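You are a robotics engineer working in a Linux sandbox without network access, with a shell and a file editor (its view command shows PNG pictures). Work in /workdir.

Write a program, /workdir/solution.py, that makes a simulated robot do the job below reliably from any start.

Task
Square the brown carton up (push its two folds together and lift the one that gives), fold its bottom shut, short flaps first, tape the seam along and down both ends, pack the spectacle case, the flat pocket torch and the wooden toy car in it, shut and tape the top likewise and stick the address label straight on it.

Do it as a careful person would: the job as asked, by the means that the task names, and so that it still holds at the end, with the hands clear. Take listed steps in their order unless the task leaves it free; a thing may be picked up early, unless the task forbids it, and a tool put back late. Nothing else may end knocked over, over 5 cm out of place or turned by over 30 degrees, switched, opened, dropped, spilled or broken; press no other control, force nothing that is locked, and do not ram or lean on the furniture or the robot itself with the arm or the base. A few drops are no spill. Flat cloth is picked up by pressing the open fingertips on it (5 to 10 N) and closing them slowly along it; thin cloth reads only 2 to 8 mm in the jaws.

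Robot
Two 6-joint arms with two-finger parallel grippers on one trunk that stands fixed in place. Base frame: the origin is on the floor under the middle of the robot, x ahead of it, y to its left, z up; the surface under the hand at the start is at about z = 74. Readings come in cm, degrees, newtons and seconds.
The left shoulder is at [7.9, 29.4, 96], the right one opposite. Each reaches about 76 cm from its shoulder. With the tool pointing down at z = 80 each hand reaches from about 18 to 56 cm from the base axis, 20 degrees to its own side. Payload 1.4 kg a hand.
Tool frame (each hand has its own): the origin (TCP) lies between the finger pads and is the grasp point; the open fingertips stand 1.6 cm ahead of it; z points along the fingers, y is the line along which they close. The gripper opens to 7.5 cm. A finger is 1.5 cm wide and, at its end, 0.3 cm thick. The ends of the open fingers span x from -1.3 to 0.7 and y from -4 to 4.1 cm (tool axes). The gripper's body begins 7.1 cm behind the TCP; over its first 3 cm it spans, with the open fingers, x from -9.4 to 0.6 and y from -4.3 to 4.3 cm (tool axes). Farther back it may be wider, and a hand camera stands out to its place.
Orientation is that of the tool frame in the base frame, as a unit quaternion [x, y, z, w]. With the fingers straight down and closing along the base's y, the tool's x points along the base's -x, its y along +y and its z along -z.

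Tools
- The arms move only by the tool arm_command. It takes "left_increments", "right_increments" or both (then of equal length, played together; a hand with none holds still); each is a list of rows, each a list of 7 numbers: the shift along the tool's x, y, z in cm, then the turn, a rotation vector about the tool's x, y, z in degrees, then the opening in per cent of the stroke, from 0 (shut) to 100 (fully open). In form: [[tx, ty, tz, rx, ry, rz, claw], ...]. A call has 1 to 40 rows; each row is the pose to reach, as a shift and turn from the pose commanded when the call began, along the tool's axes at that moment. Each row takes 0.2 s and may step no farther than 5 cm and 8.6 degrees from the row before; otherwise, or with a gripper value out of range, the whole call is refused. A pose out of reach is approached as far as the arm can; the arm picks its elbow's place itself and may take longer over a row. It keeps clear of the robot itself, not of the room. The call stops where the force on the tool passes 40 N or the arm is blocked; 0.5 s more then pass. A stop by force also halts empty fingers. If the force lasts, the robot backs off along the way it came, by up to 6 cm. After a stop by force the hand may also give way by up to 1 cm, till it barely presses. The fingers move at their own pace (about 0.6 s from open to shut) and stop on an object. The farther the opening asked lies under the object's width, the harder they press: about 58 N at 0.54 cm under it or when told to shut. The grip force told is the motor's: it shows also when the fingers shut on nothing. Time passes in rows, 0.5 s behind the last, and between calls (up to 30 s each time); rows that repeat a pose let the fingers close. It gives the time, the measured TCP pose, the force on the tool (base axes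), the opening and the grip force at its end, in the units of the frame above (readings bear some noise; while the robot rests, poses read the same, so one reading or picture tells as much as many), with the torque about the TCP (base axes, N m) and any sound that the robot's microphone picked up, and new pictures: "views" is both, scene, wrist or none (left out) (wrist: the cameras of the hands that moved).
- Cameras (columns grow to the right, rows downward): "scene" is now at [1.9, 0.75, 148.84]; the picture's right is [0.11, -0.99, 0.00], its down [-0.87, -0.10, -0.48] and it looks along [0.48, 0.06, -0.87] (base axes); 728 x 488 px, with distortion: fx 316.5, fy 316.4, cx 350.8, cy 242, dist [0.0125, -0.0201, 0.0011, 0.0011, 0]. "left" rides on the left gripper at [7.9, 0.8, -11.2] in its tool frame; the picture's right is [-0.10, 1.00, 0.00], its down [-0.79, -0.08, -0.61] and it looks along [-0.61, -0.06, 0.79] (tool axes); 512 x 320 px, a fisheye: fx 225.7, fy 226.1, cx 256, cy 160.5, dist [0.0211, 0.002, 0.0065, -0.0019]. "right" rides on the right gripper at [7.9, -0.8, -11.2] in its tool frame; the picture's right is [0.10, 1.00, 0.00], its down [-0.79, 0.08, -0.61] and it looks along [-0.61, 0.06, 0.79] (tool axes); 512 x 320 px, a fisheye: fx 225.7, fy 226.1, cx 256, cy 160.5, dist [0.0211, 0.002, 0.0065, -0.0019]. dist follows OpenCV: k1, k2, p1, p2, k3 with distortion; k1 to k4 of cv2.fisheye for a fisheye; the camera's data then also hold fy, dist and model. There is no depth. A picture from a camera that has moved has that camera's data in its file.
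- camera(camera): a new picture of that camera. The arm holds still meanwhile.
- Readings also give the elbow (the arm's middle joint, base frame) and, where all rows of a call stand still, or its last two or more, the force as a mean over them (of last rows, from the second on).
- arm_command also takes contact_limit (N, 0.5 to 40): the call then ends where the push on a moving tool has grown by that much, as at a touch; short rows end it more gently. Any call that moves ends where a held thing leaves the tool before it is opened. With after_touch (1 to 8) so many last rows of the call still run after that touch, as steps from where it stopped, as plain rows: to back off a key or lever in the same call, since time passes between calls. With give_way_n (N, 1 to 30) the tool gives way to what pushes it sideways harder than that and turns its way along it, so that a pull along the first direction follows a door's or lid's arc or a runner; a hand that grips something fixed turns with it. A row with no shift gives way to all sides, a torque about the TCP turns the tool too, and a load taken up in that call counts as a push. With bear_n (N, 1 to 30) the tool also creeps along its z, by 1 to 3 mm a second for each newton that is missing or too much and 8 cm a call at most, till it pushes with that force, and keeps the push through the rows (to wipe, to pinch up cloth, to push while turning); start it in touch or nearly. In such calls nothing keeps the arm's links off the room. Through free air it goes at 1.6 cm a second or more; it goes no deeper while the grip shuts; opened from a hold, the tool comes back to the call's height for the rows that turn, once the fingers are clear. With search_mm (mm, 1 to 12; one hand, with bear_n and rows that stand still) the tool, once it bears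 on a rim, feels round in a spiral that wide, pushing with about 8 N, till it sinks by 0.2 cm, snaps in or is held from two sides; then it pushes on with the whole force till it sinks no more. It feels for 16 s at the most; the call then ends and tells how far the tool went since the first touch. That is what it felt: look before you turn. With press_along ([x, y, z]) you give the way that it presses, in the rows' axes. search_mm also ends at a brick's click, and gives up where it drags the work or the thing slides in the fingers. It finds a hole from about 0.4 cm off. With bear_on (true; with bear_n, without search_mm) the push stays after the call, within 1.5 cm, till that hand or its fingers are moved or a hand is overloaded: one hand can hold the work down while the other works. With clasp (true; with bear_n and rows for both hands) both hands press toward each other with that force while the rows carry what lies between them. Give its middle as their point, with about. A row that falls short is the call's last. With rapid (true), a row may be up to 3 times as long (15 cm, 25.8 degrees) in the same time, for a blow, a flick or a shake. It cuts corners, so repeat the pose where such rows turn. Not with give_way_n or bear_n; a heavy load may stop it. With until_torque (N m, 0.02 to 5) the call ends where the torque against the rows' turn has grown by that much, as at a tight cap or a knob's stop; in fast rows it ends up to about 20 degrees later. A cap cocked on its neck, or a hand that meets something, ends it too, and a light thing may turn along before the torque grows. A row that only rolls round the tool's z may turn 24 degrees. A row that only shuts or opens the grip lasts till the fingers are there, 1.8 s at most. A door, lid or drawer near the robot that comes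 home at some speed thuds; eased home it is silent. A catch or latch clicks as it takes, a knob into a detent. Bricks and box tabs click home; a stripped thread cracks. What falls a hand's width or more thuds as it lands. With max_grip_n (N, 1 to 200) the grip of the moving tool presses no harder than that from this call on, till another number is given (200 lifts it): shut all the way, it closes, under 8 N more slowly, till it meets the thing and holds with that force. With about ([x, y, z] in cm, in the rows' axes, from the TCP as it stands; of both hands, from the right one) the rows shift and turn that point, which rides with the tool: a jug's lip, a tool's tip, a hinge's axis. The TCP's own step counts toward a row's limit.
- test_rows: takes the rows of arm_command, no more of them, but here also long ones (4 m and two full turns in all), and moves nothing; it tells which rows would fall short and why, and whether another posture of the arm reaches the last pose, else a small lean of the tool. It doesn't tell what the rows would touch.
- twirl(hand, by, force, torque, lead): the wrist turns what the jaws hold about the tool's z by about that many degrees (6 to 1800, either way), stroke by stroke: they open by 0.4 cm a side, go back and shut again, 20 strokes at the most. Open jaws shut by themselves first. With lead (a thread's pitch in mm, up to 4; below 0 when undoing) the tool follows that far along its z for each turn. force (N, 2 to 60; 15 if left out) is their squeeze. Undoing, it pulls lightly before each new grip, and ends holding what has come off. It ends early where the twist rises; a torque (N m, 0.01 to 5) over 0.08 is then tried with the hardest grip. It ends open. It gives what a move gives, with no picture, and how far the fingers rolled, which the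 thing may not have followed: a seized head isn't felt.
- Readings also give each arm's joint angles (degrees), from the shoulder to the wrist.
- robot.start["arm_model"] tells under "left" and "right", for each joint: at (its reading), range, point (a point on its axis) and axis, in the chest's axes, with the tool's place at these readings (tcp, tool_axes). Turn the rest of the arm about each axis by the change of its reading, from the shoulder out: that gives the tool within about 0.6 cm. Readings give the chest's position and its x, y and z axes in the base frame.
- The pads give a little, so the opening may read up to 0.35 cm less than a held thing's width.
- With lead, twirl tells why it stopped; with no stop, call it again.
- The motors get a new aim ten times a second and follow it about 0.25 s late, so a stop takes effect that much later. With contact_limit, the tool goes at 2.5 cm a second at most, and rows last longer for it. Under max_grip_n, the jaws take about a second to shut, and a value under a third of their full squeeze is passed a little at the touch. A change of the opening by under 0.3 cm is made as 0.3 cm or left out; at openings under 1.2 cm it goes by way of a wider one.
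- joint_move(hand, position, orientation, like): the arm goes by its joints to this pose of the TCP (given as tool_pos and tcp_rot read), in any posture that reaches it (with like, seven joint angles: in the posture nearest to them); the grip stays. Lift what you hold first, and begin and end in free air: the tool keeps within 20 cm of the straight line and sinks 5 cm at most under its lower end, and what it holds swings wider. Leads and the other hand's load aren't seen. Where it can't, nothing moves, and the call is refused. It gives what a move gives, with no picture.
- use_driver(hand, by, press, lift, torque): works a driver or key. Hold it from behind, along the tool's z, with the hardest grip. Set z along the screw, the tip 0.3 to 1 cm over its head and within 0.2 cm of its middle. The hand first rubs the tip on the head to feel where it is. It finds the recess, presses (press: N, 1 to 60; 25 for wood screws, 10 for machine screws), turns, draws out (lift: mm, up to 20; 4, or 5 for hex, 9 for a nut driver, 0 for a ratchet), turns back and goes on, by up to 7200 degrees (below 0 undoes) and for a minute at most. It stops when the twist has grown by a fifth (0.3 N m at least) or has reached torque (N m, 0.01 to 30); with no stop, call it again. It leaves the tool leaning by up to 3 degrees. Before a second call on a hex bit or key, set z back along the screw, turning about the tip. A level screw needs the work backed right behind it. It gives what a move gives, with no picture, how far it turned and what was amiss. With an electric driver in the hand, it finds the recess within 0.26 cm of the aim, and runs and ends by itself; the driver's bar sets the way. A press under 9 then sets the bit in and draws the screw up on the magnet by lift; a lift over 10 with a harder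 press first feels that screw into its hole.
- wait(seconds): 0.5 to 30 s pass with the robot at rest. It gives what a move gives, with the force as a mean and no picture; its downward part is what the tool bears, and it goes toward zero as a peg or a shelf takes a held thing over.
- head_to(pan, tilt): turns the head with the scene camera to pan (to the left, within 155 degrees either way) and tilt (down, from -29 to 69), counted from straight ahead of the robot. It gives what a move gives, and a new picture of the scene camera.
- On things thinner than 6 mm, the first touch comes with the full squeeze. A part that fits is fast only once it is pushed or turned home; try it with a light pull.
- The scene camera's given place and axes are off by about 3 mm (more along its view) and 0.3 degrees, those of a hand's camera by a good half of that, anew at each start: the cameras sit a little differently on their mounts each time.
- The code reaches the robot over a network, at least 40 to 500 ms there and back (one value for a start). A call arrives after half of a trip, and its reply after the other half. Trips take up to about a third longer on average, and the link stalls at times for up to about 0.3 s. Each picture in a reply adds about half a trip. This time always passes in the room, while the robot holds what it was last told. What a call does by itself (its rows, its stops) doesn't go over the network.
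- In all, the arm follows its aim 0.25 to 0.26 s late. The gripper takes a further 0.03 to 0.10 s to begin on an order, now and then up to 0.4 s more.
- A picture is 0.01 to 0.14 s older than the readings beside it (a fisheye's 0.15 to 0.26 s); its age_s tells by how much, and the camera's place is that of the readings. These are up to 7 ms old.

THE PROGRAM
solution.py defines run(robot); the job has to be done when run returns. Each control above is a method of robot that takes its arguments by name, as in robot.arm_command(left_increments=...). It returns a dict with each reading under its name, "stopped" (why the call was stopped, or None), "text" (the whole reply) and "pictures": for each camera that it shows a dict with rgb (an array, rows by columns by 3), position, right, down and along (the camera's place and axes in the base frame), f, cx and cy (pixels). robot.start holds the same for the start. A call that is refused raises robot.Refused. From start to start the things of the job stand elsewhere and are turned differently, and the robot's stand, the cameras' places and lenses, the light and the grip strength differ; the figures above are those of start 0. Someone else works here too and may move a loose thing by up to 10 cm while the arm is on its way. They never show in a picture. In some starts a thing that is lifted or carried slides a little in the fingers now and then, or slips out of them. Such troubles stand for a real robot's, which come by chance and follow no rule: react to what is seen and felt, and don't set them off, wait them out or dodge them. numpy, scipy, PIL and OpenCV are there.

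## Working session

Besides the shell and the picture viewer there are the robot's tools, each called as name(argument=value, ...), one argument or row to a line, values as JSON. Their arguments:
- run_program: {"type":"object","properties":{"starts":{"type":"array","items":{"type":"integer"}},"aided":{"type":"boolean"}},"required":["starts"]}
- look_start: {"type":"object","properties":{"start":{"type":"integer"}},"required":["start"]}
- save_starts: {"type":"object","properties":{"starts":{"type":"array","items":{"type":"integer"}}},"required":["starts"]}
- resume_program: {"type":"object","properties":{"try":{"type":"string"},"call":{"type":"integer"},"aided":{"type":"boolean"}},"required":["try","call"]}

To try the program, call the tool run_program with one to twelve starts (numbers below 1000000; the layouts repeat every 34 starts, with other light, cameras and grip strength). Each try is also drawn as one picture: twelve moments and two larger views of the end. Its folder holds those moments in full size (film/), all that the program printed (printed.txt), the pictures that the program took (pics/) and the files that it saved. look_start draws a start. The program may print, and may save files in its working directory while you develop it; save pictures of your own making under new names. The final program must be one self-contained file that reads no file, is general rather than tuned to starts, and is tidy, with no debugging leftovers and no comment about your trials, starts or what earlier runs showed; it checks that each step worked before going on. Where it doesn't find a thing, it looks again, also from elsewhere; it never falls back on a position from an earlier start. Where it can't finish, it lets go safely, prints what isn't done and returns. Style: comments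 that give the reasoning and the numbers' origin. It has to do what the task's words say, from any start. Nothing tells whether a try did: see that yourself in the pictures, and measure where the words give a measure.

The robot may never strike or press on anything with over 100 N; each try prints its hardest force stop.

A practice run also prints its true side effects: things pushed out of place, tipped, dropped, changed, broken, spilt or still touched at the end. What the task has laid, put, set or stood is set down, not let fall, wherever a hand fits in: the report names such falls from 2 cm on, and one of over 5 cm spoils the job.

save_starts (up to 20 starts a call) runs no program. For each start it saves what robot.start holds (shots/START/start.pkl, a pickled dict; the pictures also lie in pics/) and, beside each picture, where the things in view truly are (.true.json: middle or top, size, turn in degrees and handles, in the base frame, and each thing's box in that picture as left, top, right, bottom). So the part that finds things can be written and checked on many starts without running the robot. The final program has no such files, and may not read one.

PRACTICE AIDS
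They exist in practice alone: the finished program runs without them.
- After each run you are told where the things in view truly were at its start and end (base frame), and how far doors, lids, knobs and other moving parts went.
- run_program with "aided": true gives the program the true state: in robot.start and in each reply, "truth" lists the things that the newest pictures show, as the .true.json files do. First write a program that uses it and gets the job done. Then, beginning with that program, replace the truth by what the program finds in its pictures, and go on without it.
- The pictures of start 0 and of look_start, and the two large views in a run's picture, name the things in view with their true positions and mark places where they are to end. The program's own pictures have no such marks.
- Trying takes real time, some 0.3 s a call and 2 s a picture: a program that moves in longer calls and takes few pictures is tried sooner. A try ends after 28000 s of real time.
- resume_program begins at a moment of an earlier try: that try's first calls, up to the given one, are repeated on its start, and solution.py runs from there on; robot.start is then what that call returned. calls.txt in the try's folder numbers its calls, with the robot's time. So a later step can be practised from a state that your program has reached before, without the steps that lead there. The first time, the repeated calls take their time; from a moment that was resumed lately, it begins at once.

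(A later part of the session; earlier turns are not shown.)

```bash
cd /workdir; cat src/dbg.py src/x.py src/dev.py; cat tools/world.py tools/dry.py tools/resume.py show last
```

```text
import pickle, json, time, os, sys, itertools, traceback
np.set_printoptions(precision=2, suppress=True, linewidth=170)
VERBOSE=False
TRUTH={}; LOG=[]
_note=Arms.note
def note(s,r):
    if r.get('truth') and (r.get('pictures') or {}).get('scene') is not None:
        for k in [k for k,v in TRUTH.items() if 'now' in v]: del TRUTH[k]
    for t in r.get('truth') or []: TRUTH[t['name'].replace('brown carton ','')]=t
    LOG.append({k:v for k,v in r.items() if k!='pictures'})
    return _note(s,r)
Arms.note=note
_play=Arms.play
def play(s,paths,**k):
    for h,p in paths.items():
        m=min(solve(h,T)[1] for T in p)
        if m<0.5: print('  !! margin',h,round(m,1),solve(h,min(p,key=lambda T:solve(h,T)[1]))[0].round())
    ok=_play(s,paths,**k); r=s.now
    LOG[-1].update(aims=dict(s.aim),opening=dict(s.opening),keep=pickle.dumps(KEEP))
    notes=[l for l in r['text'].split('\n') if l and not any(l.startswith(w) for w in('t:','left_','right_','chest','head pan','left joints allow','right joints allow','stops so far'))]
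    for h,p in paths.items():
        M=s.at(h); LOG[-1][h+'_cmd']=p[-1]
        if VERBOSE or not ok or notes: print(f"#{len(LOG)-1} t{r['t']:.0f} {h[0]}",M[:3,3].round(1),'e',(M[:3,3]-p[-1][:3,3]).round(1),round(gap(M,p[-1])[1]),'F',s.force(h).round(),'w',s.width(h),(r['stopped'] or '')[:90],' | '.join(notes)[:140])
    return ok
Arms.play=play
_route=Arms.route
def route(s,hand,goal):
    c=[s.clearance(hand,solve(hand,T)[0]) for T in(s.aim[hand],goal)]
    if min(c)<.3: print('  !! tight travel',hand,np.round(c,1))
    return _route(s,hand,goal)
Arms.route=route
RESUME=None; KEEP={}
_init=Arms.__init__
def init(s,robot):
    R=None
    if RESUME:
        import base64,zlib
        R=pickle.loads(zlib.decompress(base64.b64decode(RESUME))); TRUTH.update(R['truth'])
        if R['keep']: KEEP.update(pickle.loads(R['keep']))
    _init(s,robot)
    if R: s.aim.update(R['aim']); s.opening.update(R['opening'] or {})
    LOG[-1].update(aims=dict(s.aim),opening=dict(s.opening),known=dict(TRUTH),keep=pickle.dumps(KEEP))
Arms.__init__=init
def state(tag=''):
    t=TRUTH; c=t.get('brown carton',{})
    g=lambda k:round(t[k]['now']) if k in t else '-'
    print('   TRUTH',tag,c.get('centre'),c.get('yaw'),c.get('tilt'),'walls',*[g(k+' wall') for k in('left','back','right')],'bot',*[g(k+' bottom flap') for k in('left','right','front','back')],'top',*[g(k+' top flap') for k in('left','right','front','back')])
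def finish():
    pickle.dump(LOG,open('log.pkl','wb')); print(' '*2600)
def true_box():
    """Pose of the carton's middle: x along the seam (to its right wall), z toward its top flaps, from the parts in view."""
    t=TRUTH; S={'left':(-11.17,0),'right':(11.17,0),'back':(0,8.17),'front':(0,-8.17)}
    A=[];B=[]
    for k,(x,y) in S.items():
        if k+' wall' in t: A.append([x,-y,0]); B.append(t[k+' wall']['centre'])
        for e,z in(('top',1),('bottom',-1)):
            n=f'{k} {e} flap'
            if n in t: A.append([x*11/11.17,-y*8/8.17,z*(5.05-(.4 if x else 0))]); B.append(t[n]['pivot'])
    A.append([0,8.17,0]); B.append(t['brown carton']['centre'])
    A=np.array(A,float);B=np.array(B,float)
    R=Rot.align_vectors(B-B.mean(0),A-A.mean(0))[0].as_matrix()
    T=pose(B.mean(0)-R@A.mean(0),R); e=np.abs(apply(T,A)-B).max()
    if e>.5: print('   true_box misfit',round(e,1),len(A))
    return T
def true_things(A):
    for k in('spectacle case','flat pocket torch','wooden toy car','label feeder','blue tape gun','carton leaflet'):
        if k in TRUTH: t=TRUTH[k]; A.blocks[k]=[Block(pose(t['centre'],rot(Z,t['yaw'])),t['size'])]
def run(robot):
    try: main(robot)
    except Exception: traceback.print_exc(file=sys.stdout)
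    finish()
DRY=False
def need(r,tag,least=0):
    print('  plan',tag,round(float(r[0]),1),r[1])
    if r[0]<least and not DRY: raise Failed(tag)
    return r
def pointing(p,pitch,az,roll):
    """finger ends at p, tool pointing at bearing az and down by pitch; roll 0: camera below, jaws level"""
    z=heading(az)*cos(pitch)-Z*sin(pitch)
    return tip_at(p,frame(z,y=heading(az+90))@rot(Z,roll))
def both(A,W,**k): return A.glide(left=W['left'],right=W['right'],**k)
def see(A,tag=''):
    A.call('camera',camera='scene'); state(tag)
def true_carton():
    """standing carton; side 0 = right wall, z up"""
    t=TRUTH; C=t['brown carton']; x=heading(C['yaw']); f=vec(*C['centre'])
    al=[t[k]['now'] for k in('left wall','right wall') if k in t][0]
    down=any(v['pivot'][2]>f[2] for k,v in t.items() if 'bottom flap' in k) or any(v['pivot'][2]<f[2] for k,v in t.items() if 'top flap' in k)
    sh=al if down else 180-al; s=1 if down else -1
    c=f+s*(.17*np.cross(Z,x)+8*rot(Z,sh)@x)
    e='bottom' if down else 'top'
    names=('right','back','left','front') if down else ('right','front','left','back')
    up=tuple(t.get(f'{k} {e} flap',{}).get('now',0) for k in names)
    return Carton(pose(c,frame(Z,x=x)),sh,up,(0,0,0,0) if down else None)
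def put(A,K): A.blocks['box']=K.hull()
GUN=np.array([[-5,2,w,2] for w in(-1,1)]+[[-10.45+2.6*cos(a),5.75+2.6*sin(a),0,2.8] for a in range(0,360,60)]+[[u,3.2,0,1.8] for u in(-18,-21,-24,-28)])
GUN_MID=vec(-13,4.5,0)
def gun_pose(p,t,lean):
    u=-Z*cos(lean)+t*sin(lean); v=-Z*sin(lean)-t*cos(lean)
    return pose(p,np.column_stack([u,v,np.cross(u,v)]))
def gun_true():
    g=TRUTH['blue tape gun']; u=heading(g['yaw']); v=np.cross(Z,u)
    return pose(vec(*g['centre'])+14.15*u-5*v,np.column_stack([u,v,Z]))
def gun_grip(beta,u,flip): return pose([u,3.2,-.3],frame(vec(sin(beta),0,-cos(beta)),y=flip*Y))
def gun_blocks(G): return [Block(G@pose([-8,5,0]),(18,12.5,5.8)),Block(G@pose([-23,3.2,0]),(13,2.4,3.4))]

import pickle, json, time, os, sys
np.set_printoptions(precision=2, suppress=True, linewidth=170)
def spline(T0, way, step, turn):
    out=[]
    for T in way:
        d,a=gap(T0,T); n=max(1,int(np.ceil(max(d/step,a/turn)-1e-6)))
        out+=[blend(T0,T,i/n) for i in range(1,n+1)]; T0=T
    return out
class Bot:
    def __init__(s,robot):
        s.r=robot; s.last=robot.start; s.n=0; s.log=[]; s.truth={}; s.views={}
        s.take(robot.start)
        s.cmd={h:s.at(h) for h in HANDS}
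        s.claw={h:(100. if s.last[h+'_finger_force']<3 and s.last[h+'_grip_width']>7.2 else (0. if s.last[h+'_finger_force']>3 else s.last[h+'_grip_width']/.075)) for h in HANDS}
    def take(s,r):
        if 'left_tool_pos' in r: s.last=r
        if r.get('truth') and (r.get('pictures') or {}).get('scene') is not None: s.truth={k:v for k,v in s.truth.items() if 'now' not in v}
        for t in r.get('truth') or []: s.truth[t['name'].replace('brown carton ','')]=t
        for k,p in (r.get('pictures') or {}).items(): s.views[k]=View(p)
        s.log.append({k:v for k,v in r.items() if k!='pictures'})
        return r
    def call(s,name,**k):
        s.n+=1
        return s.take(getattr(s.r,name)(**k))
    def save(s): pickle.dump(s.log,open('log.pkl','wb'))
    def at(s,h): return pose(s.last[h+'_tool_pos'],Rot.from_quat(s.last[h+'_tcp_rot']).as_matrix())
    def q(s,h): return angles_of(h,s.last[h+'_joint angles'])
    def F(s,h): return np.array(s.last[h+'_ft_force'])
    def play(s,paths,claws={},**k):
        n=max(len(p) for p in paths.values())
        for h in paths:
            paths[h]=list(paths[h])+[paths[h][-1]]*(n-len(paths[h]))
            m=min(solve(h,T)[1] for T in paths[h])
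            if m<0.5: print('  !! margin',h,round(m,1),solve(h,min(paths[h],key=lambda T:solve(h,T)[1]))[0])
        s.claw.update(claws)
        for i in range(0,n,40):
            a={}
            for h in paths:
                I=inv(s.cmd[h]); a[h+'_increments']=[[*map(float,(I@T)[:3,3]),*map(float,rotvec((I@T)[:3,:3])),float(s.claw[h])] for T in paths[h][i:i+40]]
            kk=dict(k)
            if i+40<n: kk.pop('views',None)
            r=s.call('arm_command',**a,**kk)
            notes=[l for l in r['text'].split('\n') if not any(l.startswith(w) for w in('t:','left_','right_','chest','head pan','left joints allow','right joints allow'))]
            for h in paths:
                s.cmd[h]=paths[h][i:i+40][-1]; M=s.at(h); s.log[-1][h+'_cmd']=s.cmd[h]
                print(f"#{s.n} t{r['t']:.0f} {h[0]} at",M[:3,3],'err',M[:3,3]-s.cmd[h][:3,3],rotvec(M[:3,:3]@s.cmd[h][:3,:3].T).round(1),'F',s.F(h),'w',r[h+'_grip_width'],r[h+'_finger_force'],(r['stopped'] or '')[:90],' | '.join(notes)[:120])
                if r['stopped'] or 'out of reach' in r['text'] or 'bear_n' in k or 'give_way_n' in k: s.cmd[h]=M
            if r['stopped']: break
        return r
    def go(s,h,*way,claw=None,step=3,turn=7,hold=0,**k):
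        p=spline(s.cmd[h],way or [s.cmd[h]],step,turn); p+=[p[-1]]*hold
        return s.play({h:p},{} if claw is None else {h:claw},**k)
    def go2(s,L,R,step=3,turn=7,hold=0,claws={},**k):
        P={'left':[],'right':[]}; c=dict(s.cmd)
        for l,r in zip(L,R):
            n=max(len(spline(c['left'],[l],step,turn)),len(spline(c['right'],[r],step,turn)))
            for h,T in(('left',l),('right',r)):
                P[h]+=[blend(c[h],T,i/n) for i in range(1,n+1)]; c[h]=T
        for h in P: P[h]+=[P[h][-1]]*hold
        return s.play(P,claws,**k)
    def jpath(s,h,T,step=4,turn=8):
        q0=solve(h,s.cmd[h])[0]; q1=solve(h,T)[0]
        n=2
        while True:
            p=[chain(h,q0+(q1-q0)*i/n)[0] for i in range(n+1)]; p[0]=s.cmd[h]; p[-1]=T
            if all(gap(a,b)[0]<step and gap(a,b)[1]<turn for a,b in zip(p,p[1:])) or n>120: return p[1:]
            n+=1
    def jgo(s,h,T,claw=None,**k):
        return s.play({h:s.jpath(h,T)},{} if claw is None else {h:claw},**k)
    def cam(s,c='scene'):
        s.call('camera',camera=c); return s.views[c]
    def head(s,pan,tilt):
        s.call('head_to',pan=pan,tilt=tilt); return s.views['scene']
    def state(s,tag=''):
        t=s.truth; c=t.get('brown carton',{})
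        g=lambda k:t[k]['now'] if k in t else None
        print('   TRUTH',tag,c.get('centre'),c.get('yaw'),c.get('tilt'),'walls',[g(k+' wall') for k in('left','back','right')],'bot',[g(k+' bottom flap') for k in('left','right','front','back')],'top',[g(k+' top flap') for k in('left','right','front','back')])
CAM={'left':pose([7.9,.8,-11.2],frame(vec(-.61,-.06,.79),x=vec(-.1,1,0))),'right':pose([7.9,-.8,-11.2],frame(vec(-.61,.06,.79),x=vec(.1,1,0)))}
def look_pose(h,target,eye):
    best=None
    for r in range(0,360,10):
        z=unit(target-eye); C=pose(eye,frame(z,x=np.cross(z,vec(.01,.02,1)))@rot(Z,r))
        T=C@inv(CAM[h]); q,m=solve(h,T)
        sc=min(m,15)-abs(q[5])*.02-max(0,80-T[2,3])*5
        if best is None or sc>best[0]: best=(sc,T,m)
    return best[1],best[2]
def look_at(h,target,eye,up=22,pref=None):
    best=None
    for r in range(0,360,10):
        z=unit(target-eye); C=pose(eye,frame(z,x=np.cross(z,vec(.01,.02,1)))@rot(Z,r)@rot(X,-up))
        T=C@inv(CAM[h]); q,m=solve(h,T)
        sc=min(m,15)-abs(q[5])*.02-max(0,80-T[2,3])*5
        if pref is not None: sc+=pref(T)
        if best is None or sc>best[0]: best=(sc,T,m)
    return best[1],best[2]
TIP=vec(-.3,0,1.6)
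def tip(p,R): return pose(p-R@TIP,R)
def cs(a): return np.cos(np.radians(a))
def sn(a): return np.sin(np.radians(a))
def quiet_end():
    print(' '*2600)
def settle(b,targets,n=2,tol=.06):
    for _ in range(n):
        e={h:T[:3,3]-b.at(h)[:3,3] for h,T in targets.items()}
        if max(abs(v[2]) for v in e.values())<tol: break
        b.play({h:[shifted(b.cmd[h],e[h][2]*Z)] for h in e})
def gun_pose(p,n,t,th):
    u=n*cs(th)+t*sn(th); v=n*sn(th)-t*cs(th)
    return pose(p,np.column_stack([u,v,np.cross(u,v)]))
def gun_true(g):
    u=heading(g['yaw']); v=np.cross(Z,u)
    return pose(vec(*g['centre'])+14.15*u-5*v,np.column_stack([u,v,Z]))
def grip_on_gun(beta,u=-20.,w=-.5): return pose([u,3.2,w],frame(vec(sn(beta),0,-cs(beta)),y=Y))
def carton_true(b):
    c=vec(*b.truth['brown carton']['centre']); r=heading(b.truth['brown carton']['yaw']); c[2]=74
    return c,r,np.cross(Z,r)
def square(b,upto=100):
    tl=30; hl,hr=.25,.9
    c,r,a=carton_true(b)
    lf=c-11*r; rf=c+27*r
    RL=frame(-Z*cs(tl)+r*sn(tl),x=-a); RR=frame(-Z*cs(tl)-r*sn(tl),x=-a)
    b.go2([tip(lf-1.5*r+5*Z,RL)],[tip(rf+2*r+5*Z,RR)])
    b.go2([tip(lf-1.5*r+.1*Z,RL)],[tip(rf+2*r-.7*Z,RR)],step=1,hold=2)
    zl=apply(b.at('left'),TIP)[2]+hl; zr=apply(b.at('right'),TIP)[2]+hr
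    pl=lf+(zl-74)*Z; pr=rf+(zr-74)*Z
    b.go2([tip(pl-1.2*r,RL)],[tip(pr+1.2*r,RR)],step=1)
    settle(b,{'left':tip(pl,RL),'right':tip(pr,RR)})
    pl=pl+(b.cmd['left'][2,3]-tip(pl,RL)[2,3])*Z; pr=pr+(b.cmd['right'][2,3]-tip(pr,RR)[2,3])*Z
    b.go2([tip(pl,RL)],[tip(pr,RR)],step=.5)
    L=[];R=[]
    for ph,F in [(2,8),(2,24),(4,24),(7,20),(12,14),(20,10),(35,7),(50,5),(70,4),(90,4),(upto,4)]:
        p=pr+16*(r*(cs(ph)-cs(2))+Z*(sn(ph)-sn(2))); d=unit(p-pl)
        L.append(loaded('left',tip(pl,RL),F*r*cs(ph/2),pl)); R.append(loaded('right',tip(p,RR),-F*d,p))
    b.go2(L,R,step=1,views='scene'); b.state('squared')
# truth of the 34 layouts (survey runs 040-043): world(n) -> {name: thing}, pic(n) -> View with parked arms
from common import *
def rundir(n): return glob.glob(f'/workdir/runs/04[0-3]_start{n%34}')[0]
_W={}
def world(n):
    if n not in _W:
        T={}
        for l in pickle.load(open(rundir(n)+'/log.pkl','rb')):
            for t in l.get('truth') or []: T[t['name']]=t
        _W[n]=T
    return _W[n]
def pic(n): return load(rundir(n)+'/pics/004_scene.png')
if __name__=='__main__':
    ims=[]
    for n in range(34):
        V=pic(n); s=3.0
        im=V.warp(vec(100,60,74),-Y/s,-X/s,(int(150*s),int(88*s)))[...,::-1].copy()
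        P=lambda p:(int((60-p[1])*s),int((100-p[0])*s))
        cv2.circle(im,P([46,-16]),2,(0,0,255),-1); cv2.putText(im,str(n),(3,14),0,.55,(0,0,255),2)
        W=world(n); miss=[k for k in('blue tape gun','carton leaflet','label feeder','brown carton') if k not in W]
        if miss: print(n,'missing',miss)
        ims.append(im)
    ims+= [ims[0]*0]*2
    for k in range(2): cv2.imwrite(f'/workdir/view/w{k}.png',np.vstack([np.hstack(ims[18*k+3*r:18*k+3*r+3]) for r in range(6)]))
    for k in('blue tape gun','carton leaflet','label feeder'):
        print(k,[(n,*np.round(world(n)[k]['centre'][:2]).astype(int).tolist(),round(world(n)[k]['yaw'])) for n in range(34) if k in world(n)])
    print(world(12)['carton leaflet'])
# dry run of solution.py against a frozen state: ./py tools/dry.py RUN [log index]   (or shots number: s12)
import sys,pickle,glob,os,copy,numpy as np
from scipy.spatial.transform import Rotation as Rot
a=sys.argv[1]
if a[0]=='s': st=pickle.load(open(f'/workdir/shots/{a[1:]}/start.pkl','rb')); import json; truth=json.load(open(f'/workdir/shots/{a[1:]}/pics/000_scene.true.json'))['things']
else:
    L=pickle.load(open(glob.glob(f'/workdir/runs/{a}*/log.pkl')[0],'rb')); L=L[:int(sys.argv[2])+1] if len(sys.argv)>2 else L
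    st=[l for l in L if 'left_tool_pos' in l][-1]; T={}
    for l in L:
        for t in l.get('truth') or []: T[t['name']]=t
    truth=list(T.values())
class R:
    class Refused(Exception): pass
    def __init__(s): s.s={k:v for k,v in st.items() if k!='pictures'}; s.s['truth']=truth; s.s['text']=''; s.s['stopped']=None; s.start=copy.deepcopy(s.s)
    def arm_command(s,**k):
        for h in('left','right'):
            rows=k.get(h+'_increments')
            if rows:
                Q=Rot.from_quat(s.s[h+'_tcp_rot']); r=rows[-1]
                s.s[h+'_tool_pos']=list(np.array(s.s[h+'_tool_pos'])+Q.apply(r[:3])); s.s[h+'_tcp_rot']=list((Q*Rot.from_rotvec(r[3:6],degrees=True)).as_quat()); s.s[h+'_grip_width']=r[6]*.075; n=len(rows)
        s.s['t']+=n*.2+.7; return copy.deepcopy(s.s)
    def __getattr__(s,n): return lambda **k:copy.deepcopy(s.s)
os.chdir('/tmp'); g={}; exec(open('/workdir/solution.py').read(),g); g['VERBOSE']=False; g['state']=lambda *a:0; g['finish']=lambda:0; g['DRY']=True; g['run'](R())
import sys,pickle,glob,base64,zlib
d=glob.glob(f'/workdir/runs/{sys.argv[1]}*')[0]; L=pickle.load(open(d+'/log.pkl','rb'))
n=int([l for l in open(d+'/calls.txt') if l[0].isdigit()][-1].split()[0]); c=int(sys.argv[2]) if len(sys.argv)>2 else n
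L=L[:len(L)-(n-c)]; R={'aim':{},'truth':{},'keep':None}
for l in L:
    for h in('left','right'):
        if h+'_cmd' in l: R['aim'][h]=l[h+'_cmd']
    R['aim'].update(l.get('aims',{}))
    R['keep']=l.get('keep',R['keep']); R['opening']=l.get('opening',R.get('opening'))
    R['truth'].update(l.get('known',{}))
    for t in l.get('truth') or []: R['truth'][t['name'].replace('brown carton ','')]=t
print("RESUME=%r"%base64.b64encode(zlib.compress(pickle.dumps(R))))
print(f'resume {d.split("/")[-1]} {c} logidx {len(L)-1}',file=sys.stderr)
#!/bin/bash
d=$(./last); grep -v '^ *$' $d/printed.txt | cut -c1-${1:-150} | tail -${2:-60}
#!/bin/bash
ls -d /workdir/runs/*/ | sort -V | tail -${1:-1} | head -1 | sed 's:/$::'
```

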